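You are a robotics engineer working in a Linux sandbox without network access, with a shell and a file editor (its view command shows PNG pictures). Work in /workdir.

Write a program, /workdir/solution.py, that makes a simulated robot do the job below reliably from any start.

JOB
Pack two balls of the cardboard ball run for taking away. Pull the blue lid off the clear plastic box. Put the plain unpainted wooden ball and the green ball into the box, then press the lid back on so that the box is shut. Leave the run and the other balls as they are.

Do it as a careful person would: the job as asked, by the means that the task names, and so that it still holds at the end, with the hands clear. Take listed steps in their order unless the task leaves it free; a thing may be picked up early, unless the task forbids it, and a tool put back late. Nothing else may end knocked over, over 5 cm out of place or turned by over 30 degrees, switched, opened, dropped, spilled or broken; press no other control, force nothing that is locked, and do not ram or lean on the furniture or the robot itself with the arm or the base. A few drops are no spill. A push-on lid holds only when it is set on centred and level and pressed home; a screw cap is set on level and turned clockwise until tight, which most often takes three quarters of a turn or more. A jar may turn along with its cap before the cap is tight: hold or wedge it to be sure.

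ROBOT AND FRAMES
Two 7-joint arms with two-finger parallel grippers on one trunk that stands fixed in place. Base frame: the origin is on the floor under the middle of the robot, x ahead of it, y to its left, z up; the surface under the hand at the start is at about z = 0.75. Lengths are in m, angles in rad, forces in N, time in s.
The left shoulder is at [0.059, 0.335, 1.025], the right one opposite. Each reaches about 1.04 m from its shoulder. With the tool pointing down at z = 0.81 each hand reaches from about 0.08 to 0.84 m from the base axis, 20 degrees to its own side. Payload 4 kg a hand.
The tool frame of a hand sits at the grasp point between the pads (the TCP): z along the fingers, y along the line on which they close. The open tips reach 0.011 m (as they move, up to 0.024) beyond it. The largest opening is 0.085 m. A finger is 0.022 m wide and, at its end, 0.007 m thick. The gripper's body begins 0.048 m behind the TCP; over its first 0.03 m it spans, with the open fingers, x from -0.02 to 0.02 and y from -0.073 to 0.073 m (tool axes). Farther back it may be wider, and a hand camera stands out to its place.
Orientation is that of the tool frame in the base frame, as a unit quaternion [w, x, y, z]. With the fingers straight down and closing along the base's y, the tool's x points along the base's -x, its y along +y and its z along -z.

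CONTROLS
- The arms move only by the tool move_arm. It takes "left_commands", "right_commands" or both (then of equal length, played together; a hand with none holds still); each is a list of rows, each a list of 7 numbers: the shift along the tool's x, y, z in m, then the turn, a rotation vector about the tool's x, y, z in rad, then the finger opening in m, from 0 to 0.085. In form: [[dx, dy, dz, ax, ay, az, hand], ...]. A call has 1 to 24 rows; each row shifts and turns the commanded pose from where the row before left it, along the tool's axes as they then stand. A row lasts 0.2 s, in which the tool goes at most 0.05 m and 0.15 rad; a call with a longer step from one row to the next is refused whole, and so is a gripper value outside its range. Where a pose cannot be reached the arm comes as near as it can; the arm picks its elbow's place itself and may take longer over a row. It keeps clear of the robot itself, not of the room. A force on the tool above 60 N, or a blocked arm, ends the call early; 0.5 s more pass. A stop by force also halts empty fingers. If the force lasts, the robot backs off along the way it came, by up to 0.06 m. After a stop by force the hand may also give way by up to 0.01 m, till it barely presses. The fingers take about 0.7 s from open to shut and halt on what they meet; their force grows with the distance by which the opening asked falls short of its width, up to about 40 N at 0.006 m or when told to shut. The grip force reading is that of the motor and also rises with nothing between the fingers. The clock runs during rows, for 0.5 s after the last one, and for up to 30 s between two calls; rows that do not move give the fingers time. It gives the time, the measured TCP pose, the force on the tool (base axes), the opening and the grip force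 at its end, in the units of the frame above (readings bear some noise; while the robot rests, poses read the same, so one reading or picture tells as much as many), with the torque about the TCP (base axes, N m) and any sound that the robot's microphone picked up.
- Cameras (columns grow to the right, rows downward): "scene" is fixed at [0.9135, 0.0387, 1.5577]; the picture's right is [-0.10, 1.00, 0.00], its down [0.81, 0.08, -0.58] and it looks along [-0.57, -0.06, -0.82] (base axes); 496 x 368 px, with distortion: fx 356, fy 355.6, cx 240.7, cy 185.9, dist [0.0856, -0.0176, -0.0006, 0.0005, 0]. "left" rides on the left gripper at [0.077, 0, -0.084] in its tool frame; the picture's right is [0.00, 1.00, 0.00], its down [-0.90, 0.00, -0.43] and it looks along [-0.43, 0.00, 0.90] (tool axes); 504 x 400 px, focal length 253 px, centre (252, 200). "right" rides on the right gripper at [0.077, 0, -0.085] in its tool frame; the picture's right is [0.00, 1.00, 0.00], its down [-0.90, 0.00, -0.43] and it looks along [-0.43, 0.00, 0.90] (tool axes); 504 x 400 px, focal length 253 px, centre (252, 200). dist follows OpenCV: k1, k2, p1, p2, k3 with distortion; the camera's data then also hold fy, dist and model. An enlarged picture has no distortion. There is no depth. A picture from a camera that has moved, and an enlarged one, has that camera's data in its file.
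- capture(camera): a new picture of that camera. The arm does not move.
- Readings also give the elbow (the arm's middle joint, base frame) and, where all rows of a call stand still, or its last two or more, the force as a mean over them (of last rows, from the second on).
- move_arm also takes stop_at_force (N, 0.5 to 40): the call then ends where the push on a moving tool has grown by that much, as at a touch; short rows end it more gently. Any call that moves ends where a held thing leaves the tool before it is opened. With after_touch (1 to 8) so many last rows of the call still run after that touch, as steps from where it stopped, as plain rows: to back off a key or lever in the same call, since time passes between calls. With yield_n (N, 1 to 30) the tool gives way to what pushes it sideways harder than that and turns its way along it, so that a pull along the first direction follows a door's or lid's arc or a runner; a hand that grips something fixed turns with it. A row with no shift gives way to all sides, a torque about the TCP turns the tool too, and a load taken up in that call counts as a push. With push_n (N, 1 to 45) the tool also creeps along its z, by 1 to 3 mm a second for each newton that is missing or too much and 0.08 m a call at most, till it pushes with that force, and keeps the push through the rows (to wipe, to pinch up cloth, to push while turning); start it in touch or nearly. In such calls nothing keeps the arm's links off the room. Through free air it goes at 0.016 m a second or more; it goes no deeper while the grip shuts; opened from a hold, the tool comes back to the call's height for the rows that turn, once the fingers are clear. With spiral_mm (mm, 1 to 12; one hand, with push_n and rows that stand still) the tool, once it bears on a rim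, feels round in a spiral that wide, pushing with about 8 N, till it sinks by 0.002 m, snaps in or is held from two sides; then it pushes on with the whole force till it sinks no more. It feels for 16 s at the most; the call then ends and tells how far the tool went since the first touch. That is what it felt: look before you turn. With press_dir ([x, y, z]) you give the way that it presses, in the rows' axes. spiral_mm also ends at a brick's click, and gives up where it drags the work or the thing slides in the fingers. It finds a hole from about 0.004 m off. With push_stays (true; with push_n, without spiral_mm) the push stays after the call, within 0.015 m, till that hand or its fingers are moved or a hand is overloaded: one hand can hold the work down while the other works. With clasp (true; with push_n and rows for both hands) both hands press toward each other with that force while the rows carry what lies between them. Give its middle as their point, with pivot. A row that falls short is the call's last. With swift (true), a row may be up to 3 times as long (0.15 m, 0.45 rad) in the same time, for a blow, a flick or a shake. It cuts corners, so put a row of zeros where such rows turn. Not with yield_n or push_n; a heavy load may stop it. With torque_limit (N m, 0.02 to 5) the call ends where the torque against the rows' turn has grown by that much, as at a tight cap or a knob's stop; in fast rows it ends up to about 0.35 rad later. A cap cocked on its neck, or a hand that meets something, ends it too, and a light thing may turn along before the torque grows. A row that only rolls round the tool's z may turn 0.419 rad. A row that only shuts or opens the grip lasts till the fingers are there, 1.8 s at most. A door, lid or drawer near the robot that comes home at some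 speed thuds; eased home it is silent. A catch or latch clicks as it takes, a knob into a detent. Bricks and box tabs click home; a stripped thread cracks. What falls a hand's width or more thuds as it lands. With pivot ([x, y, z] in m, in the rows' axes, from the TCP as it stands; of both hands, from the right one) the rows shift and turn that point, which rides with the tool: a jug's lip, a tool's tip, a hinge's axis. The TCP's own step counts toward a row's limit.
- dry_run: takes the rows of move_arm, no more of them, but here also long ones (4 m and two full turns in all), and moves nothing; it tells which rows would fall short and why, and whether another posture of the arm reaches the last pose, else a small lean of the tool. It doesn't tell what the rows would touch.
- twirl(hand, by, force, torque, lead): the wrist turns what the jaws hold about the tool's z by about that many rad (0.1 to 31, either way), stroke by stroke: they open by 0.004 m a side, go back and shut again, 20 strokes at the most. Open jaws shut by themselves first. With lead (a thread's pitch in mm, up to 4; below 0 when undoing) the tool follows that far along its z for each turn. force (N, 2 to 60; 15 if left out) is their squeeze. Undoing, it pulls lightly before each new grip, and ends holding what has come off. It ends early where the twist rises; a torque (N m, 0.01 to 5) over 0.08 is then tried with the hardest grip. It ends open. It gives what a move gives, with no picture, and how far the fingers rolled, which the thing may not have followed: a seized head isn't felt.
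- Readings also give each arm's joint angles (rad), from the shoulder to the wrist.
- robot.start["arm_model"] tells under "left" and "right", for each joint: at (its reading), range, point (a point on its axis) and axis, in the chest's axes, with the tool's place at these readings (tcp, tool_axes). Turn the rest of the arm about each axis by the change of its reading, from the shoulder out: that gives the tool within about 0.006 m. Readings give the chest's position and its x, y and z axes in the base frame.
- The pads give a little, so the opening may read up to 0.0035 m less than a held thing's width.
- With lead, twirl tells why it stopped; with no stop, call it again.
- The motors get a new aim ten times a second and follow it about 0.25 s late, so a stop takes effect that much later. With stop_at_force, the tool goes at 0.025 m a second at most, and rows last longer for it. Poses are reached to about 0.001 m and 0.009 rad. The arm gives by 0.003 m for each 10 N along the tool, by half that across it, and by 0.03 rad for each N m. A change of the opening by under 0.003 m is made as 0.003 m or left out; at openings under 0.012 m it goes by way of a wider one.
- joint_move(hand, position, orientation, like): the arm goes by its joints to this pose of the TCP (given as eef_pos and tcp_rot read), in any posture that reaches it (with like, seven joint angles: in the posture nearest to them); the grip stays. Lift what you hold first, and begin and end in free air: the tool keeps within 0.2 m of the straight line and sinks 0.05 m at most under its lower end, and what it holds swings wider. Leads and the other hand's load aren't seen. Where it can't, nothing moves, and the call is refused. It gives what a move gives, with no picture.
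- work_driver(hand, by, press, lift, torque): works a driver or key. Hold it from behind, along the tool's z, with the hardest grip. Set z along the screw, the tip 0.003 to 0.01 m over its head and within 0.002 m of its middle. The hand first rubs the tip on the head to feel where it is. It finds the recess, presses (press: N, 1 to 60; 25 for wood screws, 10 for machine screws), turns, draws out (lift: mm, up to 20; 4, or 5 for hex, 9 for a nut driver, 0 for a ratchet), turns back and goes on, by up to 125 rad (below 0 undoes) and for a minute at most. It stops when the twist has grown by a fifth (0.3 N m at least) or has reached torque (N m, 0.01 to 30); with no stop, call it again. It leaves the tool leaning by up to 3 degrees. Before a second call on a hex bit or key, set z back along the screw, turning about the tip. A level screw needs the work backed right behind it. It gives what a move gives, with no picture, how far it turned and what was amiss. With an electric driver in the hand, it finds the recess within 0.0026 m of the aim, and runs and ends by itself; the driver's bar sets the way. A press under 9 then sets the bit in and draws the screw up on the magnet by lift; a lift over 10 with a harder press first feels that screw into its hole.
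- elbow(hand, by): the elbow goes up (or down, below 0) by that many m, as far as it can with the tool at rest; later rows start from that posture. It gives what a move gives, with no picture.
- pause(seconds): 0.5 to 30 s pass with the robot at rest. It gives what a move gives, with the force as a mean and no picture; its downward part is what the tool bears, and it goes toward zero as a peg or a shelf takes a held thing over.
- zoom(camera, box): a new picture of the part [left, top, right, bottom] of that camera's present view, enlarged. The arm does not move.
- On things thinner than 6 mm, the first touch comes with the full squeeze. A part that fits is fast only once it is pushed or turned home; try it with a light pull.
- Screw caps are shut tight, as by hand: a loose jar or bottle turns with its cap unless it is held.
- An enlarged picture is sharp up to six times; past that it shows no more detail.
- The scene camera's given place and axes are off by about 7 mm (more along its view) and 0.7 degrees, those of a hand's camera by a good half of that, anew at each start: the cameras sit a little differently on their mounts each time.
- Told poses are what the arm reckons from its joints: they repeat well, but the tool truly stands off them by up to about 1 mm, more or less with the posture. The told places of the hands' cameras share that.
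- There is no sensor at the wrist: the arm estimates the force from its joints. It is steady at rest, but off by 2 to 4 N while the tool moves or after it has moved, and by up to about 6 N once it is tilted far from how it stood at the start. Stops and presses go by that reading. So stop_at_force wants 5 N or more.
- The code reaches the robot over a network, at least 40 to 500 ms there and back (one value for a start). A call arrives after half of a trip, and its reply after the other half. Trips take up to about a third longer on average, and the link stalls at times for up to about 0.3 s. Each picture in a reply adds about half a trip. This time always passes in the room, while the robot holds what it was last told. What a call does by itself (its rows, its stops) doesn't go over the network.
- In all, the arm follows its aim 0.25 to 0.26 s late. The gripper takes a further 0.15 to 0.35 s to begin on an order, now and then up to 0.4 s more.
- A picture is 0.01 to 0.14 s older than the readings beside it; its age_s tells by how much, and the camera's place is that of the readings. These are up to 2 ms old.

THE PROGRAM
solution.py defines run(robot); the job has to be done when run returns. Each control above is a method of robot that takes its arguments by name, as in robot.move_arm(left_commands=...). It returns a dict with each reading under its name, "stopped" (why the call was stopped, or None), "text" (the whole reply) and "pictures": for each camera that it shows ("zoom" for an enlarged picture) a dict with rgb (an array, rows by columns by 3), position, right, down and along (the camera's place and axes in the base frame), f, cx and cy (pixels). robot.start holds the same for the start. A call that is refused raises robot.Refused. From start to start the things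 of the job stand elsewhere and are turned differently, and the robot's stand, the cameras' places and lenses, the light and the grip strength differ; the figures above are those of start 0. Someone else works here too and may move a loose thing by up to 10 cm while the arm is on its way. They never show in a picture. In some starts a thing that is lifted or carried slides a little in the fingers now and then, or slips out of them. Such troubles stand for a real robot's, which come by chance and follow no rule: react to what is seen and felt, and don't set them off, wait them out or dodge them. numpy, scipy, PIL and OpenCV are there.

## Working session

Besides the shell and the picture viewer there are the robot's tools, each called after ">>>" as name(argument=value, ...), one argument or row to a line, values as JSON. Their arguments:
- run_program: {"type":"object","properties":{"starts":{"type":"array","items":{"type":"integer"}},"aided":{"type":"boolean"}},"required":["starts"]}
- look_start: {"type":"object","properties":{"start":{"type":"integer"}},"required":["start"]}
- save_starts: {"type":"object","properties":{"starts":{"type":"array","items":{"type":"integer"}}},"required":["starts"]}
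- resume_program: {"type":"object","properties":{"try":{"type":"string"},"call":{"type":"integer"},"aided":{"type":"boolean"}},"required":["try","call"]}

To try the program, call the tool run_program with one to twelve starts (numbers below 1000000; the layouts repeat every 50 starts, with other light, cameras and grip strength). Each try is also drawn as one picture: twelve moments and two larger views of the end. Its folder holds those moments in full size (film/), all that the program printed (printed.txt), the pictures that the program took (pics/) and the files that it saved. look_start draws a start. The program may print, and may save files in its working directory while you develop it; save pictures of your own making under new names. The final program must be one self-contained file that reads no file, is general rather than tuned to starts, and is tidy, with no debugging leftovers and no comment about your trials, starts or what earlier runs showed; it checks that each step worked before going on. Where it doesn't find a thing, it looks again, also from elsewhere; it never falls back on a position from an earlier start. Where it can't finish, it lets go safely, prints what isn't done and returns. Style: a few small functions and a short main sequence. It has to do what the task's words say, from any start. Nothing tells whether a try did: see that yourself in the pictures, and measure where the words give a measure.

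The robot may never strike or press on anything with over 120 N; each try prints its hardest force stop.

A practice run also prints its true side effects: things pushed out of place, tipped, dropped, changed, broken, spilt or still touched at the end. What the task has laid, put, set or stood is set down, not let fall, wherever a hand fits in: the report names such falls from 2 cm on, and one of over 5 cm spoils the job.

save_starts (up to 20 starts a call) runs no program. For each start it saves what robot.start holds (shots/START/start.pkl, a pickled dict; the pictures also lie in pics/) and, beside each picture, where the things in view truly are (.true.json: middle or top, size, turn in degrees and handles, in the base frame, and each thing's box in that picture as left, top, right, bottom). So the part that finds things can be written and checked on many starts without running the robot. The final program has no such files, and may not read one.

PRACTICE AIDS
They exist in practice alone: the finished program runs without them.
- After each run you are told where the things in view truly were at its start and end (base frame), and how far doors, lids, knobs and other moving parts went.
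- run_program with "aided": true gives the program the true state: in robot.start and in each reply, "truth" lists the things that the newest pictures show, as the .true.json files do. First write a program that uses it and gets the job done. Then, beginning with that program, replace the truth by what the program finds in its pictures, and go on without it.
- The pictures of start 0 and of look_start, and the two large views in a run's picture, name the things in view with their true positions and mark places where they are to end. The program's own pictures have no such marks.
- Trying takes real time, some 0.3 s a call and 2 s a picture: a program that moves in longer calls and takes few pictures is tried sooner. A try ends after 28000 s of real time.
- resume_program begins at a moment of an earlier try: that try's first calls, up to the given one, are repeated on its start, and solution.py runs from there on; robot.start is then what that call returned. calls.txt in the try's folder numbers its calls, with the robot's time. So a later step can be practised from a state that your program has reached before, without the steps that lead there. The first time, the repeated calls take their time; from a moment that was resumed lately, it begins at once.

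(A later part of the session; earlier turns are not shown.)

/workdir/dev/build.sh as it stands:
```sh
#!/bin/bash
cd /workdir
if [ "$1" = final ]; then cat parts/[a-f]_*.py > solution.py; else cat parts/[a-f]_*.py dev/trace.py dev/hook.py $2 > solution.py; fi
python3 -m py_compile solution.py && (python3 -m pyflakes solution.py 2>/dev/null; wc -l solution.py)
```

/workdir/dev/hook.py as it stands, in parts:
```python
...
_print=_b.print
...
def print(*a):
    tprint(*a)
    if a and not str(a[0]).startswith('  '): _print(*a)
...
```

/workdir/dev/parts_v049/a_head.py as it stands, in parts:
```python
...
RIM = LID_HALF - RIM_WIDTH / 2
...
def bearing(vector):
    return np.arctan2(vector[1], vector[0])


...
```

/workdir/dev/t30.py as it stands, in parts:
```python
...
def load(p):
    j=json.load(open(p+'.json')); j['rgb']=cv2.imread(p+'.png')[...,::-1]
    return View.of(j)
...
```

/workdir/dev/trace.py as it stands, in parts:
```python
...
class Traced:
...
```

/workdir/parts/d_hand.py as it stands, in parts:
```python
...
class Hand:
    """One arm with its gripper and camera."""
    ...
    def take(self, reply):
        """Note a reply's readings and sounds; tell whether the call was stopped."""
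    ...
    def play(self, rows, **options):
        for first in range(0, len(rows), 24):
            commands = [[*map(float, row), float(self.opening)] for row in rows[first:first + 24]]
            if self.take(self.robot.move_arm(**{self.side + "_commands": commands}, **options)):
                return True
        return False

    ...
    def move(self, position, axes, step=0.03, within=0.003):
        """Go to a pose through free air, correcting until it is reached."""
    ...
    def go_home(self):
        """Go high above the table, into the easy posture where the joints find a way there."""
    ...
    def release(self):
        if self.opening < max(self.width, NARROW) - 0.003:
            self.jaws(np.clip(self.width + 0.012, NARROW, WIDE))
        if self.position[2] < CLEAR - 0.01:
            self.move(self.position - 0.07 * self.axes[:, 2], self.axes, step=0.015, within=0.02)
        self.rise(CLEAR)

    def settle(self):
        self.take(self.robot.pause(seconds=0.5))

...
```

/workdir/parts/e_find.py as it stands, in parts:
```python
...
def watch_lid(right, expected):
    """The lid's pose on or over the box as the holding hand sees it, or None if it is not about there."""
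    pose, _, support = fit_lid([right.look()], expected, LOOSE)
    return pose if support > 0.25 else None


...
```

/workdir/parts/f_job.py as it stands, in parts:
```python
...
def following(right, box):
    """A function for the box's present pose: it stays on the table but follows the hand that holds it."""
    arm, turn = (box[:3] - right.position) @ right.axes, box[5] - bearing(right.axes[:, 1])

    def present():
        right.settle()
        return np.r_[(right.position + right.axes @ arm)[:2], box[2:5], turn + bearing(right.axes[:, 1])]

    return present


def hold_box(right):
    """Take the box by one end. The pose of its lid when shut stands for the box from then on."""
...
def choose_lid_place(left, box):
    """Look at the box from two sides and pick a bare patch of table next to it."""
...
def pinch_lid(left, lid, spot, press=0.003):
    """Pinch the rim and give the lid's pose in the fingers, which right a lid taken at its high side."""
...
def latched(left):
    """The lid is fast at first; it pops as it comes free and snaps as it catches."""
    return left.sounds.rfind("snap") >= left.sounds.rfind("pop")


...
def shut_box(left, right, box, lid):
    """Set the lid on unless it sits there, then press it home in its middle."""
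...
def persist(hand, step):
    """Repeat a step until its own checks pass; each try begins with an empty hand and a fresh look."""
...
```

```bash
cd /workdir; python3 - <<'E'
import glob,numpy as np,json
np.set_printoptions(suppress=True,precision=4,linewidth=170)
for s in (65,80):
    last=None
    for f in sorted(glob.glob(f'runs/050_start{s}/data/*_right_right.npz'))[3:]:
        d=np.load(f,allow_pickle=True); v=np.r_[d['position'],d['along'],d['right']]
        if last is None or np.abs(v-last).max()>0.003:
            t={x['name']:x for x in json.loads(str(d['truth']))}
            print(s,f[-20:],v,t.get('stock box',{}).get('centre'),t.get('stock box',{}).get('tilt')); last=v
E
sed -n '352,470p' runs/050_start65/trace.txt | grep -v "^    fit_lid" | cut -c1-150 | head -70
```

```text
65 /014_right_right.npz [ 0.5016 -0.2711  0.8784  0.0006  0.6986 -0.7155  1.      0.0034  0.004 ] [0.5, -0.1, 0.78] 0
65 /019_right_right.npz [ 0.5018 -0.2057  0.8732 -0.0063  0.6974 -0.7167  1.      0.0063 -0.0027] [0.501, -0.099, 0.78] 0
65 /280_right_right.npz [ 0.4971 -0.1919  0.878  -0.0131  0.6976 -0.7164  0.9999  0.0138 -0.005 ] [0.495, -0.085, 0.783] 3
65 /623_right_right.npz [ 0.4968 -0.1931  0.8767 -0.0105  0.7    -0.714   0.9999  0.0141 -0.0009] [0.495, -0.086, 0.783] 2
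65 /632_right_right.npz [ 0.4971 -0.1931  0.8765 -0.0127  0.7007 -0.7133  0.9999  0.0139 -0.004 ] [0.495, -0.086, 0.783] 2
65 /670_right_right.npz [ 0.4972 -0.1939  0.8754 -0.0118  0.7038 -0.7103  0.9999  0.0138 -0.003 ] [0.495, -0.087, 0.782] 2
80 /014_right_right.npz [ 0.4509 -0.2699  0.877  -0.0036  0.7007 -0.7135  1.      0.0035 -0.0017] [0.45, -0.1, 0.78] 0
80 /019_right_right.npz [ 0.4503 -0.2051  0.8723 -0.0035  0.699  -0.7151  0.9999  0.0117  0.0065] [0.451, -0.099, 0.78] 0
80 /184_right_right.npz [ 0.4522 -0.2123  0.8721 -0.0042  0.6992 -0.7148  0.9999  0.0124  0.0061] [0.452, -0.107, 0.78] 0
80 /300_right_right.npz [ 0.4543 -0.2216  0.872  -0.0043  0.699  -0.7151  0.9999  0.0124  0.006 ] [0.455, -0.116, 0.78] 0
    misalignment 0.0059 [  0.9571  -1.9117  12.9882  59.1414 -69.6721 -50.6615]
  #247 t=389.1 l [0.5018, -0.0113, 0.8997] F=[-2, -1, -1] w=0.0281   
  #248 t=391.1 l [0.5021, -0.0116, 0.868] F=[-1, 0, -1] w=0.0281 {'stop_at_force': 10}  
  #249 t=392.7 l [0.5005, -0.0116, 0.856] F=[-2, -1, 4] w=0.0285 {'stop_at_force': 6}  
  #250 t=394.1 l [0.5014, -0.0116, 0.8568] F=[-1, 0, 6] w=0.0122   
  #251 t=396.1 l [0.5001, -0.0114, 0.8875] F=[-1, 0, -2] w=0.0122 {'stop_at_force': 10}  
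  #252 t=401.6 l [0.4955, 0.1069, 0.8803] F=[-2, 0, -2] w=0.0122 {'stop_at_force': 10}  
  #253 t=405.2 l [0.4926, 0.182, 0.8762] F=[-1, 0, -1] w=0.0122 {'stop_at_force': 10}  
  #254 t=406.8 l [0.3903, 0.1564, 0.8769] F=[0, 0, -2] w=0.0122   
  #255 t=410.2 l [0.3901, 0.1575, 0.8081] F=[-1, -1, -1] w=0.0122 {'stop_at_force': 10}  
  #256 t=412.0 l [0.3908, 0.1578, 0.7977] F=[-2, 0, 0] w=0.0122 {'stop_at_force': 6} row 6 (left hand): the force on the tool changed by as much as wa
  #257 t=413.4 l [0.3909, 0.1577, 0.7977] F=[-2, 0, -1] w=0.0281   
  #258 t=415.0 l [0.3907, 0.1578, 0.8678] F=[0, -1, -2] w=0.0281   
  #259 t=416.2 l [0.3904, 0.1581, 0.9003] F=[-2, -1, -2] w=0.0281   
  #260 t=417.9 l [0.4151, 0.0993, 0.9058] F=[0, -1, -2] w=0.0847   
      TRUE lid [0.391, 0.078, 0.768] -89.0 0
  #262 PIC left left
    take_lid_off DONE [ 0.3901  0.0789  0.7768  0.     -0.      1.5822]
  #264 t=421.3 l [0.415, 0.0992, 0.9072] F=[-1, 0, -1] w=0.0847   
  #266 PIC left left
    misalignment 0.1656 [-106.1391  165.5634  -40.8134    2.9196   -0.3706   -3.3484]
  #267 t=424.4 l [0.3892, 0.1578, 0.8995] F=[-1, 0, -1] w=0.0281   
  #268 t=428.9 l [0.3893, 0.1588, 0.8085] F=[0, -1, 0] w=0.0285 {'stop_at_force': 10}  
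  #269 t=429.6 l [0.389, 0.1579, 0.8087] F=[0, 0, -1] w=0.0281   
  #270 t=431.5 l [0.39, 0.1578, 0.7964] F=[-2, -1, 1] w=0.0281 {'stop_at_force': 6} row 5 (left hand): the force on the tool changed by as much as was
  #271 t=432.9 l [0.3901, 0.1577, 0.797] F=[0, -1, 2] w=0.0122   
  #272 t=436.7 l [0.3897, 0.1577, 0.8753] F=[-1, -1, -1] w=0.0122 {'stop_at_force': 10}  
  #273 t=438.3 l [0.4876, 0.1821, 0.8747] F=[-1, -1, -2] w=0.0122   
  #274 t=439.5 l [0.4876, 0.1809, 0.8752] F=[-2, -1, -1] w=0.0281   
  #275 t=441.1 l [0.4871, 0.1815, 0.9453] F=[-1, -1, -2] w=0.0281   
DROP
  #276 t=442.5 l [0.4875, 0.1823, 1.0104] F=[-1, -1, -2] w=0.0281   
  #277 t=444.2 l [0.4294, 0.2508, 1.0999] F=[-2, -1, 0] w=0.0281 {'hand': 'left', 'position': [0.43, 0.25, 1.1], 'orientation': [0, 0, 1, 0], 'like': 
      TRUE lid [0.489, 0.117, 0.768] -88.0 0
  #280 PIC right right
  #281 t=449.0 l [0.4146, 0.0985, 0.9061] F=[0, -1, -1] w=0.0851   
  #283 PIC left left
  #284 t=451.9 l [0.513, 0.1385, 0.9064] F=[0, 0, -1] w=0.0851   
  #286 PIC left left
    misalignment 0.2037 [ -7.9738 203.6994 -40.7523   2.9196  -0.3706  14.4224]
  #287 t=454.6 l [0.4859, 0.1954, 0.9007] F=[-1, -1, -2] w=0.0281   
  #288 t=459.0 l [0.4858, 0.1975, 0.8086] F=[-1, -1, -2] w=0.0281 {'stop_at_force': 10}  
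  #289 t=459.8 l [0.4859, 0.1963, 0.8098] F=[-1, 0, -2] w=0.0281   
  #290 t=461.6 l [0.4865, 0.1965, 0.7962] F=[-2, 0, 3] w=0.0281 {'stop_at_force': 6}  
  #291 t=462.8 l [0.487, 0.1961, 0.797] F=[-1, 0, 5] w=0.0122   
  #292 t=466.6 l [0.4863, 0.1968, 0.8725] F=[-2, 0, -2] w=0.0122 {'stop_at_force': 10}  
  #293 t=467.4 l [0.4875, 0.1956, 0.8759] F=[0, 0, -1] w=0.0122   
  #294 t=468.2 l [0.4925, 0.1826, 0.8755] F=[-2, 0, -2] w=0.0122   
  #295 t=473.6 l [0.4939, 0.0652, 0.8744] F=[-3, 0, -1] w=0.0122 {'stop_at_force': 10}  
  #296 t=476.8 l [0.495, 0.0015, 0.8759] F=[-1, 0, -2] w=0.0122 {'stop_at_force': 10}  
  #297 t=478.8 l [0.4947, 0.0033, 0.8632] F=[-2, 0, -1] w=0.0122 {'stop_at_force': 6}  
      TRUE lid [0.496, -0.077, 0.835] -89.0 0
  #299 PIC right right
    misalignment 0.0008 [ 0.2222 -0.7806 -0.2235  0.0445  4.7778  0.1504]
  #300 t=481.1 l [0.4953, -0.007, 0.8648] F=[-2, -1, -2] w=0.0122 {'stop_at_force': 10}  
  #301 t=481.9 l [0.4943, -0.0055, 0.8647] F=[0, 0, -1] w=0.0122   
  #302 t=484.1 l [0.4949, -0.0062, 0.857] F=[-2, 0, -1] w=0.0122 {'stop_at_force': 6} row 7 (left hand): the force on the tool changed by as much as w
      TRUE lid [0.496, -0.086, 0.829] -89.0 1
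  #304 PIC right right
    misalignment 0.0008 [ 0.1829 -0.0768  5.1994  9.3332  1.9958  0.1432]
  #305 t=486.8 l [0.495, -0.0063, 0.857] F=[-2, -1, -1] w=0.0122 {'stop_at_force': 6} row 4 (left hand): the force on the tool changed by as much as w
  #306 t=488.1 l [0.4947, -0.0064, 0.8569] F=[-1, -1, -1] w=0.0122 {'stop_at_force': 6} row 3 (left hand): the force on the tool changed by as much as
      TRUE lid [0.496, -0.086, 0.828] -89.0 0
  #308 PIC right right
    misalignment 0.0007 [ 0.3124 -0.2975  4.2352 -0.893  -7.9624  1.2552]
  #309 t=490.7 l [0.4947, -0.0064, 0.8569] F=[-1, 0, 0] w=0.0122 {'stop_at_force': 6} row 4 (left hand): the force on the tool changed by as much as w
  #310 t=492.1 l [0.4947, -0.0061, 0.857] F=[-2, -1, 0] w=0.0122 {'stop_at_force': 6} row 3 (left hand): the force on the tool changed by as much as w
  #312 PIC right right
    misalignment 0.0006 [ 0.2387 -0.1318  5.1283 -7.1797  2.7733  0.471 ]
  #313 t=494.9 l [0.496, -0.0068, 0.8568] F=[-2, 1, -1] w=0.0122 {'stop_at_force': 6} row 4 (left hand): the force on the tool changed by as much as w
```

```bash
cd /workdir; python3 - <<'E'
def sub(p,a,b):
    s=open(p).read(); assert s.count(a)==1,(p,a); open(p,'w').write(s.replace(a,b))
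sub('parts/f_job.py','''    """A function for the box's present pose: it stays on the table but follows the hand that holds it."""
    arm, turn = (box[:3] - right.position) @ right.axes, box[5] - bearing(right.axes[:, 1])

    def present():
        right.settle()
''','''    """A function that gives the held box's present pose, first putting it back if the hand has given way."""
    position, axes = right.position, right.axes
    arm, turn = (box[:3] - position) @ axes, box[5] - bearing(axes[:, 1])

    def present():
        right.settle()
        if np.linalg.norm(right.position - position) > 0.002:
            right.move(position, axes, step=0.003, within=0.0015)
''')
E
cat > dev/e25.py <<'E'
def run(robot):
    robot=Traced(robot)
    left, right = Hand(robot, "left"), Hand(robot, "right")
    left.go_home(); right.go_home()
    box = persist(right, lambda: hold_box(right))
    place = persist(left, lambda: choose_lid_place(left, box()))
    globals()['print']=tprint
    for k in range(4):
        b=box()
        pinch_lid(left, b, [0.003, RIM[1]])
        seat,axes=left.position,left.axes
        out=[]
        for i in range(10):
            left.play([np.array([0,0,-0.0015,0,0,0])])
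            r=robot.pause(seconds=0.5); left.take(r)
            out.append('%.1f/%.0f'%((left.position[2]-seat[2])*1000,r['left_ft_force'][2]))
            if not latched(left): break
        left.release()
        l=watch_lid(right,b)
        _print(' '.join(out),'|',np.round((l-b)*1000,1))
        shut_box(left,right,box(),b)
E
dev/build.sh dev dev/e25.py
```

```text
892 solution.py
```

>>> run_program(
  starts=[65,80],
  aided=true,
)

```text
start 65: the program ran to its end; ended at 202 s after 137 calls; force stops 0; side effects: stock box is still touched; picture: runs/051_start65/film.png
truly, at the start (base frame, m): stock box middle [0.5, -0.1, 0.78], turned -90.0 degrees; wooden ball middle [0.774, 0.007, 0.778], turned -90.0 degrees; green ball middle [0.582, -0.061, 0.759], turned 86.0 degrees; lid middle [0.5, -0.1, 0.809], turned -90.0 degrees; space key middle [0.675, 0.304, 0.854], slid to -0.0 (shut 0.0, open 0.002); alt key middle [0.639, 0.356, 0.854], slid to -0.0 (shut 0.0, open 0.002); fn key middle [0.627, 0.373, 0.854], slid to -0.0 (shut 0.0, open 0.002); ctrl key middle [0.615, 0.39, 0.854], slid to -0.0 (shut 0.0, open 0.002); left arrow key middle [0.711, 0.253, 0.854], slid to -0.0 (shut 0.0, open 0.002); up arrow key middle [0.723, 0.236, 0.854], slid to -0.0 (shut 0.0, open 0.002); C key middle [0.673, 0.346, 0.854], slid to -0.0 (shut 0.0, open 0.002); V key middle [0.683, 0.333, 0.854], slid to -0.0 (shut 0.0, open 0.002); X key middle [0.663, 0.36, 0.854], slid to -0.0 (shut 0.0, open 0.002); B key middle [0.692, 0.319, 0.854], slid to -0.0 (shut 0.0, open 0.002); Z key middle [0.654, 0.374, 0.854], slid to -0.0 (shut 0.0, open 0.002); N key middle [0.702, 0.306, 0.854], slid to -0.0 (shut 0.0, open 0.002)
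truly, at the end (base frame, m): stock box middle [0.5, -0.099, 0.78], turned -90.0 degrees; wooden ball middle [0.774, 0.007, 0.778], turned -90.0 degrees; green ball middle [0.582, -0.061, 0.759], turned 86.0 degrees; lid middle [0.5, -0.099, 0.809], turned -90.0 degrees; craft stick middle [0.545, -0.5, 0.751], turned -78.0 degrees; cardboard ball run middle [0.857, -0.219, 0.855], turned -90.0 degrees; right arrow key middle [0.746, 0.202, 0.854], slid to -0.0 (shut 0.0, open 0.002); down arrow key middle [0.735, 0.219, 0.854], slid to -0.0 (shut 0.0, open 0.002); carrying handle middle [0.677, 0.242, 0.793], turned to 0.0 degrees (shut 0.0, open 90.0); up arrow key middle [0.723, 0.236, 0.854], slid to -0.0 (shut 0.0, open 0.002); left arrow key middle [0.711, 0.253, 0.854], slid to -0.0 (shut 0.0, open 0.002); right shift key middle [0.758, 0.225, 0.854], slid to -0.0 (shut 0.0, open 0.002); slash key middle [0.74, 0.251, 0.854], slid to -0.0 (shut 0.0, open 0.002); full stop key middle [0.73, 0.265, 0.854], slid to -0.0 (shut 0.0, open 0.002); enter key middle [0.779, 0.235, 0.854], slid to -0.0 (shut 0.0, open 0.002); comma key middle [0.721, 0.278, 0.854], slid to -0.0 (shut 0.0, open 0.002)
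truly, parts that move: space key slides from 0 (shut) to 2 (open) mm: -0 at the start, -0 to -0 on the way, -0 at the end; alt key slides from 0 (shut) to 2 (open) mm: -0 at the start, -0 to -0 on the way, -0 at the end; fn key slides from 0 (shut) to 2 (open) mm: -0 at the start, -0 to -0 on the way, -0 at the end; ctrl key slides from 0 (shut) to 2 (open) mm: -0 at the start, -0 to -0 on the way, -0 at the end; left arrow key slides from 0 (shut) to 2 (open) mm: -0 at the start, -0 to -0 on the way, -0 at the end; up arrow key slides from 0 (shut) to 2 (open) mm: -0 at the start, -0 to -0 on the way, -0 at the end; C key slides from 0 (shut) to 2 (open) mm: -0 at the start, -0 to -0 on the way, -0 at the end; V key slides from 0 (shut) to 2 (open) mm: -0 at the start, -0 to -0 on the way, -0 at the end
0.0/2 0.1/-0 0.5/-3 3.4/-2 | [0.3 0.1 1.1 0.  0.1 1.7]
0.3/-4 2.4/0 | [ 0.3  0.3  1.1 -0.2  0.2  2.8]
0.0/2 0.0/-0 0.3/-3 2.9/-2 | [ 0.4 -0.   1.2  0.1  0.   3.8]
0.0/3 0.0/-1 0.5/-3 2.4/0 | [ 0.   0.3  1.2  0.2 -0.1 -0.6]

start 80: the program ran to its end; ended at 198 s after 135 calls; force stops 0; side effects: stock box is still touched; picture: runs/051_start80/film.png
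truly, at the start (base frame, m): stock box middle [0.45, -0.1, 0.78], turned -90.0 degrees; wooden ball middle [0.724, 0.007, 0.778], turned -90.0 degrees; green ball middle [0.637, -0.01, 0.759], turned -23.0 degrees; lid middle [0.45, -0.1, 0.809], turned -90.0 degrees; left arrow key middle [0.661, 0.253, 0.854], slid to -0.0 (shut 0.0, open 0.002); space key middle [0.625, 0.304, 0.854], slid to -0.0 (shut 0.0, open 0.002); up arrow key middle [0.673, 0.236, 0.854], slid to -0.0 (shut 0.0, open 0.002); down arrow key middle [0.685, 0.219, 0.854], slid to -0.0 (shut 0.0, open 0.002); right arrow key middle [0.696, 0.202, 0.854], slid to -0.0 (shut 0.0, open 0.002); alt key middle [0.589, 0.356, 0.854], slid to -0.0 (shut 0.0, open 0.002); M key middle [0.661, 0.292, 0.854], slid to -0.0 (shut 0.0, open 0.002); comma key middle [0.671, 0.278, 0.854], slid to -0.0 (shut 0.0, open 0.002); N key middle [0.652, 0.306, 0.854], slid to -0.0 (shut 0.0, open 0.002); full stop key middle [0.68, 0.265, 0.854], slid to -0.0 (shut 0.0, open 0.002); B key middle [0.642, 0.319, 0.854], slid to -0.0 (shut 0.0, open 0.002); slash key middle [0.69, 0.251, 0.854], slid to -0.0 (shut 0.0, open 0.002)
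truly, at the end (base frame, m): stock box middle [0.451, -0.099, 0.78], turned -90.0 degrees; wooden ball middle [0.724, 0.007, 0.778], turned -90.0 degrees; green ball middle [0.637, -0.01, 0.759], turned -23.0 degrees; lid middle [0.451, -0.099, 0.809], turned -90.0 degrees; craft stick middle [0.495, -0.5, 0.751], turned -78.0 degrees; cardboard ball run middle [0.807, -0.219, 0.855], turned -90.0 degrees; right arrow key middle [0.696, 0.202, 0.854], slid to -0.0 (shut 0.0, open 0.002); down arrow key middle [0.685, 0.219, 0.854], slid to -0.0 (shut 0.0, open 0.002); carrying handle middle [0.627, 0.242, 0.793], turned to 0.0 degrees (shut 0.0, open 90.0); up arrow key middle [0.673, 0.236, 0.854], slid to -0.0 (shut 0.0, open 0.002); left arrow key middle [0.661, 0.253, 0.854], slid to -0.0 (shut 0.0, open 0.002); right shift key middle [0.708, 0.225, 0.854], slid to -0.0 (shut 0.0, open 0.002); slash key middle [0.69, 0.251, 0.854], slid to -0.0 (shut 0.0, open 0.002); full stop key middle [0.68, 0.265, 0.854], slid to -0.0 (shut 0.0, open 0.002); enter key middle [0.729, 0.235, 0.854], slid to -0.0 (shut 0.0, open 0.002); comma key middle [0.671, 0.278, 0.854], slid to -0.0 (shut 0.0, open 0.002)
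truly, parts that move: left arrow key slides from 0 (shut) to 2 (open) mm: -0 at the start, -0 to -0 on the way, -0 at the end; space key slides from 0 (shut) to 2 (open) mm: -0 at the start, -0 to -0 on the way, -0 at the end; up arrow key slides from 0 (shut) to 2 (open) mm: -0 at the start, -0 to -0 on the way, -0 at the end; down arrow key slides from 0 (shut) to 2 (open) mm: -0 at the start, -0 to -0 on the way, -0 at the end; right arrow key slides from 0 (shut) to 2 (open) mm: -0 at the start, -0 to -0 on the way, -0 at the end; alt key slides from 0 (shut) to 2 (open) mm: -0 at the start, -0 to -0 on the way, -0 at the end; M key slides from 0 (shut) to 2 (open) mm: -0 at the start, -0 to -0 on the way, -0 at the end; comma key slides from 0 (shut) to 2 (open) mm: -0 at the start, -0 to -0 on the way, -0 at the end
0.0/1 0.8/-4 3.0/1 | [-0.2 -0.1  1.2  1.4 -0.3  1. ]
0.3/-3 0.9/-6 3.7/-1 | [-0.1 -0.5  1.2  1.5 -0.3 -0.9]
0.0/4 0.0/4 0.0/1 0.4/-2 1.7/-2 | [-0.1 -0.1  1.2  0.8 -0.7  3.2]
0.0/-0 0.5/-4 3.5/-2 | [-0.  -0.4  1.2  1.1 -1.4  0. ]
```

```bash
cd /workdir; ls; ls dev; cat dev/build.sh; cat parts/f_job.py
```

```text
__pycache__
dev
parts
pics
runs
shots
solution.py
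start0
view
build.sh
col.py
data.py
drop.py
dsum.py
e1.py
e10.py
e11.py
e12.py
e13.py
e14.py
e15.py
e16.py
e17.py
e18.py
e19.py
e2.py
e20.py
e21.py
e22.py
e23.py
e24.py
e25.py
e3.py
e4.py
e5.py
e6.py
e7.py
e8.py
e9.py
hook.py
lib.py
mont.py
npz.py
parts_v042
parts_v043
parts_v049
psum.py
shape.py
short.sh
solution_v049.py
sum.py
t20.py
t21.py
t22.py
t23.py
t30.py
tb.py
tc.py
tl.py
tools_summ.py
top.py
trace.py
tt.py
tv.py
tz.py
tzz.py
vis.py
#!/bin/bash
cd /workdir
if [ "$1" = final ]; then cat parts/[a-f]_*.py > solution.py; else cat parts/[a-f]_*.py dev/trace.py dev/hook.py $2 > solution.py; fi
python3 -m py_compile solution.py && (python3 -m pyflakes solution.py 2>/dev/null; wc -l solution.py)
# ---------------------------------------------------------------- opening the box

def holding_pose(lid, back=0.0, up=0.0):
    """The right hand round the box's end, below the lid, its camera looking along the lid."""
    axes = pointing_down(lid[5]) @ Rotation.from_rotvec([0, np.radians(70), 0]).as_matrix()
    return at_height(on_lid(lid, [-0.052 - back, 0, 0]), TABLE + 0.022 + up), axes


def following(right, box):
    """A function that gives the held box's present pose, first putting it back if the hand has given way."""
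    position, axes = right.position, right.axes
    arm, turn = (box[:3] - position) @ axes, box[5] - bearing(axes[:, 1])

    def present():
        right.settle()
        if np.linalg.norm(right.position - position) > 0.002:
            right.move(position, axes, step=0.003, within=0.0015)
        return np.r_[(right.position + right.axes @ arm)[:2], box[2:5], turn + bearing(right.axes[:, 1])]

    return present


def hold_box(right):
    """Take the box by one end. The pose of its lid when shut stands for the box from then on."""
    right.opening = WIDE
    lid = search(right, HOME["right"] * [1, 0, 1], lambda view: see_lid(view, np.pi / 3), "the box")
    lid[2:5] = SHUT_TOP, 0, 0
    lid, _ = calibrate(right, [over_lid(lid), holding_pose(lid, 0.09, 0.07)], lid[5])
    right.ease(*holding_pose(lid, 0.065, 0.005))
    now, _, support = fit_lid([right.look()], lid, LYING)
    if support < 0.4 or misalignment(now, lid) > 0.01:
        raise Trouble("the box has moved")
    right.move(*holding_pose(now, 0.055), within=0.001)
    right.ease(*holding_pose(now))
    right.grip(BOX_WIDTH, "the box")
    box = watch_lid(right, now)
    if box is None or misalignment(box, now) > 0.01:
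        raise Trouble("the box sits badly in the hand")
    return following(right, box)


def choose_lid_place(left, box):
    """Look at the box from two sides and pick a bare patch of table next to it."""
    second = on_lid(box, [0.03, 0.043, 0.13]), pointing_down(box[5] + np.pi)
    _, views = calibrate(left, [over_lid(box), second], box[5])
    places = [np.r_[at_height(on_lid(box, [along, across, 0]), LYING_TOP), 0, 0, box[5]]
              for along, across in ((0.18, 0.11), (0.19, 0), (0.04, 0.125), (0.08, -0.125))]
    grid = np.stack(np.meshgrid(*[np.linspace(-h, h, 40) for h in LID_HALF + 0.01], TABLE - LYING_TOP), -1)
    return min(places, key=lambda place: max(clutter(views, on_lid(place, grid[:, :, 0])), 0.005))


def rim_spots(lid):
    """Places along and across the lid at which its raised rim can be pinched, best first.

    Slipping from a pinch at its end the lid falls flat, while from a long side it may turn
    over. So the far end comes first, unless the lid leans steeply and offers its high side.
    """
    end, high_side = [RIM[0], 0], [0, np.copysign(RIM[1], lid[3])]
    return [high_side, end] if abs(lid[3]) > STEEP else [end, high_side, [0, -high_side[1]]]


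def pinch_lid(left, lid, spot, press=0.003):
    """Pinch the rim and give the lid's pose in the fingers, which right a lid taken at its high side."""
    righting = np.clip(lid[3], -0.45, 0.45) if lid[3] * np.sign(spot[1]) > ASKEW else 0
    held = lid - [0, 0, 0, righting, 0, 0]
    inner_foot = [spot[0], spot[1] - np.sign(righting) * RIM_WIDTH / 2, -RIM_HEIGHT]
    held[:3] += on_lid(lid, inner_foot) - on_lid(held, inner_foot)
    position = on_lid(held, [*spot, TIP - RIM_HEIGHT])
    axes = lid_axes(held) @ pointing_down(np.pi if spot[1] else np.pi / 2)
    left.opening = NARROW
    left.travel(position - 0.012 * axes[:, 2], axes, within=0.001)
    left.feel(position + (0.001 if righting else press) * axes[:, 2], axes)
    left.grip(RIM_WIDTH, "the lid's rim")
    return held


def take_lid(left, box, lid):
    """Find the loose lid and pinch it wherever it gives hold, with no push where it could snap home."""
    for choice in range(3):
        lid = find_lid(left, box, lid)
        spots, seated = rim_spots(lid), misalignment(lid, box) < 0.005
        with suppress(Trouble):
            return pinch_lid(left, lid, spots[choice % len(spots)], press=0 if seated else 0.003)
        left.release()
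    raise Trouble("the lid's rim gives no hold")


def latched(left):
    """The lid is fast at first; it pops as it comes free and snaps as it catches."""
    return left.sounds.rfind("snap") >= left.sounds.rfind("pop")


def unlatch_lid(left, box):
    """Pull the lid free at a long side, near the hand that holds the box, and leave it resting there."""
    pinch_lid(left, box, [0.003, RIM[1]])
    seat, axes = left.position, left.axes
    left.move(seat + 0.01 * UP, axes, step=0.004)
    left.feel(seat + 0.003 * UP, axes, step=0.001)
    left.release()


def carrying(left, lid):
    """For the lid as it is held now: a function from a pose of the lid to that of the tool."""
    arm, axes = (left.position - lid[:3]) @ lid_axes(lid), lid_axes(lid).T @ left.axes
    return lambda goal: (on_lid(goal, arm), lid_axes(goal) @ axes)


def raised(lid):
    """The lid moved straight up until its flaps clear the box."""
    return np.r_[at_height(lid, SHUT_TOP + 0.038 + np.abs(lid[3:5]) @ LID_HALF[::-1]), lid[3:]]


def past_end(box):
    """The lid leaves and meets the box lengthwise, because over a long side it would turn over if it fell."""
    return raised(shifted(box, along=0.19))


def take_lid_off(left, box, place):
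    """Pull the lid free, lift it off and lay it on the table."""
    if latched(left):
        unlatch_lid(left, box)
    lid = take_lid(left, box, box)
    if latched(left):
        raise Trouble("the lid is still fast")
    carry = carrying(left, lid)
    left.ease(*carry(raised(lid)), within=0.005)
    left.ease(*carry(past_end(box)), within=0.006)
    left.move(*carry(raised(place)), step=0.025, within=0.006)
    left.ease(*carry(shifted(place, up=0.012)))
    left.feel(*carry(shifted(place, up=-0.006)))
    left.release()
    lid = find_lid(left, box, place)
    if lid[2] > LYING_TOP + 0.008 or beside(box, lid[:3]) < 0.03:
        raise Trouble("the lid does not lie on the table")
    return lid


# ---------------------------------------------------------------- packing the balls

def in_box(ball, box):
    return beside(box, ball) < -BALL and ball[2] < BOX_FLOOR + 3 * BALL


def camera_side(ball, box):
    """The hand's turn for a ball: an easy one for the wrist that keeps the fingers off the box."""
    def crowding(side):
        fingers = ball + np.outer([-0.055, 0.055], pointing_down(side)[:, 1])
        return max(0.01 - beside(box, fingers).min(), 0)

    return min(bearing(LEFT_SHOULDER - ball) % (2 * np.pi) + np.radians(np.arange(10, 190, 15)), key=crowding)


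def take_ball(left, box, name, ball):
    """Measure the ball from close by, take it and lift it."""
    for _ in range(4):
        left.opening = 0.034
        side = camera_side(ball, box)
        axes = reaching(ball + 0.03 * UP, side)
        hover = ball - 0.095 * axes[:, 2]
        left.travel(hover, reaching(hover, side))
        expected, ball = ball, find_ball(left, box, name)
        if np.linalg.norm(ball - expected) < 0.02 and np.linalg.norm(hover - left.position) < 0.02:
            break
    else:
        raise Trouble(f"the {name} does not keep its place")
    left.ease(ball - 0.04 * axes[:, 2], axes, within=0.001)
    if left.feel(ball - 0.011 * axes[:, 2], axes):
        if (ball - left.position) @ axes[:, 2] > TIP:
            raise Trouble(f"the fingers do not get round the {name}")
        left.move(left.position + 0.0015 * UP, axes)
    left.grip(2 * BALL, "the " + name)
    left.move(hover, reaching(hover, side), step=0.015)


def pack_ball(left, box, name, packed):
    """Set the ball down in the box, clear of those packed before; give its place there."""
    ball = find_ball(left, box, name)
    if in_box(ball, box):
        return ball
    take_ball(left, box, name, ball)
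    spot = max(on_lid(box, [[0.028, 0, 0], [-0.012, 0, 0]]),
               key=lambda spot: sum(np.linalg.norm((spot - other)[:2]) for other in packed))
    axes = pointing_down(box[5] + np.pi / 2)
    left.move(at_height(spot, SHUT_TOP + 0.055), axes, step=0.025)
    left.ease(at_height(spot, BOX_FLOOR + TIP + 0.012), axes)
    left.feel(at_height(spot, BOX_FLOOR + TIP - 0.008), axes)
    left.jaws(NARROW)
    left.rise(CLEAR)
    ball = find_ball(left, box, name)
    if not in_box(ball, box):
        raise Trouble(f"the {name} is not in the box")
    return ball


# ---------------------------------------------------------------- shutting the box

def sits_on(lid, box):
    return lid is not None and misalignment(lid, box) < 0.002 and abs(lid[2] - box[2]) < 0.0025


def steer_lid(left, right, carry, goal, within):
    """Bring the held lid to a pose over the box, correcting by what the holding hand sees of it."""
    for _ in range(5):
        left.feel(*carry(goal), step=0.002)
        lid = watch_lid(right, goal)
        if lid is None:
            break
        carry = carrying(left, lid)
        if misalignment(lid, goal) < within:
            break
    return carry


def set_lid_on(left, right, box, lid):
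    """Fetch the lid and lower it over the box's edge, centred and level."""
    lid = take_lid(left, box, lid)
    carry = carrying(left, lid)
    left.ease(*carry(raised(lid)))
    if beside(box, lid[:3]) > 0:
        left.move(*carry(past_end(box)), step=0.025, within=0.006)
    left.ease(*carry(raised(shifted(box, along=0.01))))
    carry = steer_lid(left, right, carry, shifted(box, along=0.01, up=0.026), within=0.003)
    left.ease(*carry(shifted(box, up=0.027)), within=0.001)
    for _ in range(5):
        carry = steer_lid(left, right, carry, shifted(box, up=0.014), within=0.0008)
        if not left.feel(*carry(shifted(box, up=0.003)), step=0.002):
            break
    left.release()


def shut_box(left, right, box, lid):
    """Set the lid on unless it sits there, then press it home in its middle."""
    if latched(left) and watch_lid(right, box) is not None:
        unlatch_lid(left, box)
    before = watch_lid(right, box)
    if not sits_on(before, box):
        set_lid_on(left, right, box, lid if before is None else box)
        before = watch_lid(right, box)
    if not sits_on(before, box):
        raise Trouble("the lid does not sit level on the box")
    axes, panel = pointing_down(box[5] + np.pi / 2), on_lid(box, [0.003, 0, TIP - RIM_HEIGHT])
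    left.opening = 0.0
    left.travel(panel + 0.006 * UP, axes)
    left.feel(panel - 0.005 * UP, axes, force=5, step=0.0005)
    left.play([np.zeros(6)] * 10, push_n=25)
    left.rise(CLEAR)
    after = watch_lid(right, box)
    home = max(box[2], before[2] - LID_TRAVEL)
    if not latched(left) or not sits_on(after, box) or after[2] > home + LID_TRAVEL / 2:
        raise Trouble("the lid has not gone home")


# ---------------------------------------------------------------- the job

def persist(hand, step):
    """Repeat a step until its own checks pass; each try begins with an empty hand and a fresh look."""
    for attempt in range(TRIES):
        try:
            if attempt:
                hand.let_go()
            if attempt >= 2:
                hand.go_home()
            return step()
        except Trouble as trouble:
            print(f"Try {attempt + 1}: {trouble}.")
    raise Trouble(f"a step failed {TRIES} times")


def run(robot):
    left, right = Hand(robot, "left"), Hand(robot, "right")
    undone = ["pull the lid off", *(f"put the {name} in" for name in BALL_COLOURS), "press the lid on"]
    try:
        left.go_home()
        right.go_home()
        box = persist(right, lambda: hold_box(right))
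        place = persist(left, lambda: choose_lid_place(left, box()))
        lid = persist(left, lambda: take_lid_off(left, box(), place))
        undone.pop(0)
        packed = []
        for name in BALL_COLOURS:
            packed.append(persist(left, lambda: pack_ball(left, box(), name, packed)))
            undone.pop(0)
        persist(left, lambda: shut_box(left, right, box(), lid))
        print("Both balls are in the box and it is shut.")
    except (Trouble, robot.Refused) as trouble:
        print(f"Stopped: {trouble}. Not done: {', '.join(undone)}.")
    for withdraw in (left.let_go, right.release, lambda: left.rise(HIGH)):
        with suppress(Trouble, robot.Refused):
            withdraw()
```

```bash
cd /workdir; cat parts/a_head.py parts/d_hand.py parts/e_find.py
```

```text
"""Pack the wooden and the green ball into the clear box and shut it.

The right hand holds the box by one end. The left hand pinches the lid's rim,
pulls it off, lays it aside, puts the balls in, and presses the lid back on.
"""
from contextlib import suppress
from dataclasses import dataclass

import cv2
import numpy as np
from scipy.ndimage import gaussian_filter1d, map_coordinates
from scipy.optimize import least_squares
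from scipy.spatial.transform import Rotation

# Sizes of the things, in m. A lid pose is [x, y, z of the rim's top, roll, pitch, yaw].
TABLE = 0.75
BALL = 0.0095
LID_HALF = np.array([0.0848, 0.0489])
LID_CORNER, LID_HEIGHT, LID_BEVEL = 0.0295, 0.0167, 0.004
RIM_WIDTH, RIM_HEIGHT = 0.012, 0.004
RIM = LID_HALF - RIM_WIDTH / 2
SHUT_TOP = TABLE + 0.0677
LID_TRAVEL = 0.0012  # from resting on the box to snapped home
LYING_TOP = TABLE + 0.0265  # on the table the lid stands on its two end flaps
ASKEW, STEEP = 0.08, 0.35  # rad of roll from which a lid counts as leaning sideways, and steeply so
BOX_WIDTH, BOX_FLOOR = 0.0775, TABLE + 0.0035

TIP = 0.024  # how far the nearly shut fingertips reach beyond the TCP
WIDE, NARROW = 0.085, 0.028
CLEAR, HIGH = TABLE + 0.15, TABLE + 0.26  # heights of the TCP for travelling and for searching
LEFT_SHOULDER = np.array([0.059, 0.335, 1.025])
WRIST_REACH, HAND_LENGTH = 0.705, 0.31
HOME = {"left": np.array([0.43, 0.25, 1.1]), "right": np.array([0.43, -0.22, 1.1])}
EASY_POSTURE = [-0.2, 0.35, -0.8, 1.4, 0.25, 1.5, 2.5]  # leaves the wrist room for the turns of this job
UP = np.array([0.0, 0.0, 1.0])
TRIES = 8


class Trouble(Exception):
    """A step could not be done."""


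# ---------------------------------------------------------------- geometry

def wrap(angle, period=2 * np.pi):
    return (angle + period / 2) % period - period / 2


def pointing_down(camera_side):
    """Tool axes with the fingers down and the camera toward that bearing."""
    c, s = np.cos(camera_side), np.sin(camera_side)
    return np.array([[c, s, 0], [s, -c, 0], [0, 0, -1]])


def bearing(vector):
    return np.arctan2(vector[1], vector[0])


def reaching(position, camera_side):
    """Left tool axes at that position: fingers down, leaning outward only as far as reach demands."""
    across = np.cross(position - LEFT_SHOULDER, UP)
    for lean in np.radians(np.arange(0, 45)):
        turn = Rotation.from_rotvec(lean * across / np.linalg.norm(across)).as_matrix()
        if np.linalg.norm(position + HAND_LENGTH * turn[:, 2] - LEFT_SHOULDER) < WRIST_REACH:
            break
    return turn @ pointing_down(camera_side)


def lid_axes(pose):
    return Rotation.from_euler("xyz", pose[3:]).as_matrix()


def on_lid(pose, points):
    """Base coordinates of points given along, across and above the lid."""
    return np.asarray(points, float) @ lid_axes(pose).T + pose[:3]


def shifted(pose, along=0.0, across=0.0, up=0.0):
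    return np.r_[on_lid(pose, [along, across, up]), pose[3:]]


def beside(pose, points):
    """How far points lie outside the lid's footprint; below 0 within it."""
    local = (np.asarray(points) - pose[:3]) @ lid_axes(pose)
    return np.max(np.abs(local[..., :2]) - LID_HALF, axis=-1)


def misalignment(pose, other):
    """Roughly how far a lid's ends are from lying plumb above the other lid's."""
    return max(np.abs(pose - other)[:2].max(), LID_HALF[0] * np.abs(pose - other)[3:].max())


def at_height(point, z):
    return np.array([point[0], point[1], z])


@dataclass
class View:
    """A picture with its pinhole camera."""
    rgb: np.ndarray
    position: np.ndarray
    axes: np.ndarray
    f: float
    centre: np.ndarray

    @classmethod
    def of(cls, picture):
        rgb, f = np.ascontiguousarray(picture["rgb"]), float(picture["f"])
        cx, cy = picture["cx"], picture["cy"]
        if picture.get("dist") is not None:
            lens = np.array([[f, 0, cx], [0, picture.get("fy", f), cy], [0, 0, 1]])
            ideal = np.array([[f, 0, cx], [0, f, cy], [0, 0, 1]])
            rgb = cv2.undistort(rgb, lens, np.array(picture["dist"], float), None, ideal)
        axes = np.column_stack([picture[k] for k in ("right", "down", "along")])
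        return cls(rgb.astype(np.float32), np.array(picture["position"], float), axes, f,
                   np.array([cx, cy]) - 0.5)

    def remounted(self, error):
        """The view with its camera shifted and turned by six numbers in its own axes."""
        return View(self.rgb, self.position + self.axes @ error[:3],
                    self.axes @ Rotation.from_rotvec(error[3:]).as_matrix(), self.f, self.centre)

    def project(self, points):
        local = (np.asarray(points) - self.position) @ self.axes
        return local[..., :2] / np.maximum(local[..., 2:], 1e-3) * self.f + self.centre

    def rays(self, pixels):
        flat = (np.asarray(pixels, float) - self.centre) / self.f
        rays = np.concatenate([flat, np.ones_like(flat[..., :1])], -1) @ self.axes.T
        return rays / np.linalg.norm(rays, axis=-1, keepdims=True)

    def on_plane(self, pixels, z):
        rays = self.rays(pixels)
        return self.position + rays * (z - self.position[2]) / np.minimum(rays[..., 2:], -1e-3)


def sample(image, pixels):
    """Values of a one-channel image at fractional pixels; NaN outside it."""
    return map_coordinates(image, [pixels[..., 1], pixels[..., 0]], order=1, cval=np.nan)


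# ---------------------------------------------------------------- the hands

class Hand:
    """One arm with its gripper and camera."""

    def __init__(self, robot, side):
        self.robot, self.side = robot, side
        self.opening, self.load = WIDE, 0.0
        self.mount = np.zeros(6)
        self.sounds = ""
        self.take(robot.start)

    def take(self, reply):
        """Note a reply's readings and sounds; tell whether the call was stopped."""
        self.position = np.array(reply[self.side + "_eef_pos"], float)
        self.axes = Rotation.from_quat(np.roll(reply[self.side + "_tcp_rot"], -1)).as_matrix()
        self.width = reply[self.side + "_grip_width"]
        self.sounds += " ".join(line for line in reply["text"].splitlines() if line.startswith("heard"))
        if self.width < self.load - 0.006:
            self.load = 0.0
            raise Trouble(f"the {self.side} hand lost what it held")
        return bool(reply["stopped"])

    def play(self, rows, **options):
        for first in range(0, len(rows), 24):
            commands = [[*map(float, row), float(self.opening)] for row in rows[first:first + 24]]
            if self.take(self.robot.move_arm(**{self.side + "_commands": commands}, **options)):
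                return True
        return False

    def rows_to(self, position, axes, step):
        """Equal rows along the straight line from the present pose."""
        shift = (position - self.position) @ self.axes
        turn = Rotation.from_matrix(self.axes.T @ axes).as_rotvec()
        count = int(max(np.linalg.norm(shift) / step, np.linalg.norm(turn) / 0.12)) + 1
        return [np.r_[shift @ Rotation.from_rotvec(turn * k / count).as_matrix(), turn] / count
                for k in range(count)]

    def move(self, position, axes, step=0.03, within=0.003):
        """Go to a pose through free air, correcting until it is reached."""
        for _ in range(4):
            stopped = self.play(self.rows_to(position, axes, step))
            miss = np.linalg.norm(position - self.position)
            turn = Rotation.from_matrix(self.axes.T @ axes).magnitude()
            if miss < within and turn < 8 * within or stopped and miss > 0.01:
                break
        if miss > 0.01 or turn > 0.08:
            raise Trouble(f"the {self.side} hand did not get to {np.round(position, 3)}")

    def feel(self, position, axes, force=6, step=0.003):
        """Go slowly to a pose; tell whether the hand touched something on the way."""
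        return self.play(self.rows_to(position, axes, step), stop_at_force=force)

    def ease(self, position, axes, within=0.003):
        """Go to a pose close to things, giving up where a touch is felt twice."""
        if all(self.feel(position, axes, force=10, step=0.005) for _ in range(2)):
            raise Trouble(f"something is in the {self.side} hand's way")
        if np.linalg.norm(position - self.position) > within:
            self.move(position, axes, within=within)

    def go_home(self):
        """Go high above the table, into the easy posture where the joints find a way there."""
        with suppress(Trouble):
            self.rise(HIGH)
        try:
            self.take(self.robot.joint_move(hand=self.side, position=HOME[self.side].tolist(),
                                            orientation=[0, 0, 1, 0], like=EASY_POSTURE))
        except self.robot.Refused:
            self.travel(HOME[self.side], pointing_down(np.pi))

    def rise(self, z):
        if self.position[2] < z - 0.005:
            self.move(at_height(self.position, z), self.axes, step=0.02, within=0.006)

    def travel(self, position, axes, within=0.003):
        """Go to a pose by way of the height that clears the things on the table."""
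        self.rise(CLEAR)
        self.move(at_height(position, max(position[2], CLEAR)), axes)
        if position[2] < CLEAR:
            self.ease(position, axes, within)

    def go_to_look(self, position, axes):
        """Go as near to a viewpoint as the arm gets, the fingers spread out of the camera's way."""
        self.opening = WIDE
        with suppress(Trouble):
            self.travel(position, axes)

    def jaws(self, opening):
        self.opening, self.load = opening, 0.0
        self.play([np.zeros(6)])

    def grip(self, width, what):
        """Shut on a thing of known width and keep watch on it from then on."""
        self.jaws(max(width - 0.02, 0))
        if abs(self.width - width) > 0.004:
            raise Trouble(f"the {self.side} hand did not get hold of {what}")
        self.load = self.width

    def let_go(self):
        """Set down what is held, open and draw back."""
        if self.load:
            with suppress(Trouble):
                self.feel(at_height(self.position, TABLE + TIP - 0.003), self.axes)
        self.release()

    def release(self):
        if self.opening < max(self.width, NARROW) - 0.003:
            self.jaws(np.clip(self.width + 0.012, NARROW, WIDE))
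        if self.position[2] < CLEAR - 0.01:
            self.move(self.position - 0.07 * self.axes[:, 2], self.axes, step=0.015, within=0.02)
        self.rise(CLEAR)

    def settle(self):
        self.take(self.robot.pause(seconds=0.5))

    def look(self):
        self.settle()
        reply = self.robot.capture(camera=self.side)
        return View.of(reply["pictures"][self.side]).remounted(self.mount)

    def look_closer(self, view, point):
        """An enlarged view of the part of the present view around a point."""
        size = np.array(view.rgb.shape[1::-1])
        half = np.round(size / 10)
        corner = np.clip(np.round(view.project(point)) - half, 0, size - 2 * half)
        reply = self.robot.zoom(camera=self.side, box=[int(v) for v in (*corner, *(corner + 2 * half))])
        return View.of(reply["pictures"]["zoom"]).remounted(self.mount)


# ---------------------------------------------------------------- finding things

SEARCH_PLACES = [(0.18, 0.1), (0.03, 0.15), (-0.1, 0.1), (-0.08, 0.35), (0.18, 0.33), (0.24, 0.05), (0.1, -0.1)]


def search(hand, centre, see, what):
    """Look from where the hand is, then from above places round the centre, till `see` finds the thing."""
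    outward = 1 if hand.side == "left" else -1
    for place in [None] + SEARCH_PLACES:
        if place:
            position = at_height(centre[:2] + np.multiply(place, [1, outward]), HIGH)
            hand.go_to_look(position, reaching(position, np.pi) if outward > 0 else pointing_down(np.pi))
        found = see(hand.look())
        if found is not None:
            return found
    raise Trouble(f"{what} is nowhere to be seen")


def over_lid(lid):
    """The pose from which a hand's camera has the whole lid in view."""
    return at_height(on_lid(lid, [0.02, -0.025, 0]), lid[2] + 0.13), pointing_down(lid[5] + np.pi / 2)


def find_lid(left, box, lid):
    """Measure the lid from right above it, beginning where it was last known."""
    for _ in range(4):
        left.go_to_look(*over_lid(lid))
        lid = search(left, box, lambda view: see_lid(view, box[5]), "the lid")
        if np.linalg.norm(over_lid(lid)[0] - left.position) < 0.025:
            return lid
    raise Trouble("the lid does not keep its place")


def watch_lid(right, expected):
    """The lid's pose on or over the box as the holding hand sees it, or None if it is not about there."""
    pose, _, support = fit_lid([right.look()], expected, LOOSE)
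    return pose if support > 0.25 else None


def find_ball(left, box, name):
    def see(view):
        for rough in spot_balls(view, name):
            ball, score = fit_ball(left.look_closer(view, rough), rough, name)
            if score > 0.72 and abs(ball[2] - rough[2]) < 0.035:
                return view.on_plane(view.project(ball), max(ball[2], TABLE + BALL))
        return None

    return search(left, box, see, "the " + name)


def calibrate(hand, poses, heading):
    """Correct the hand camera's mount from views of the shut lid; give the lid's pose and the views."""
    hand.mount, views = np.zeros(6), []
    for pose in poses:
        hand.travel(*pose)
        views.append(hand.look())
    rough = spot_lid(views[0], SHUT_TOP, heading)
    if rough is None:
        raise Trouble("the lid is out of sight")
    lid, mount, support = fit_lid(views, rough, LYING, MOUNT)
    if support < 0.5 or np.abs(mount[:2]).max() > 0.015:
        raise Trouble("the views of the lid disagree")
    hand.mount = mount
    return lid, [view.remounted(mount) for view in views]
```

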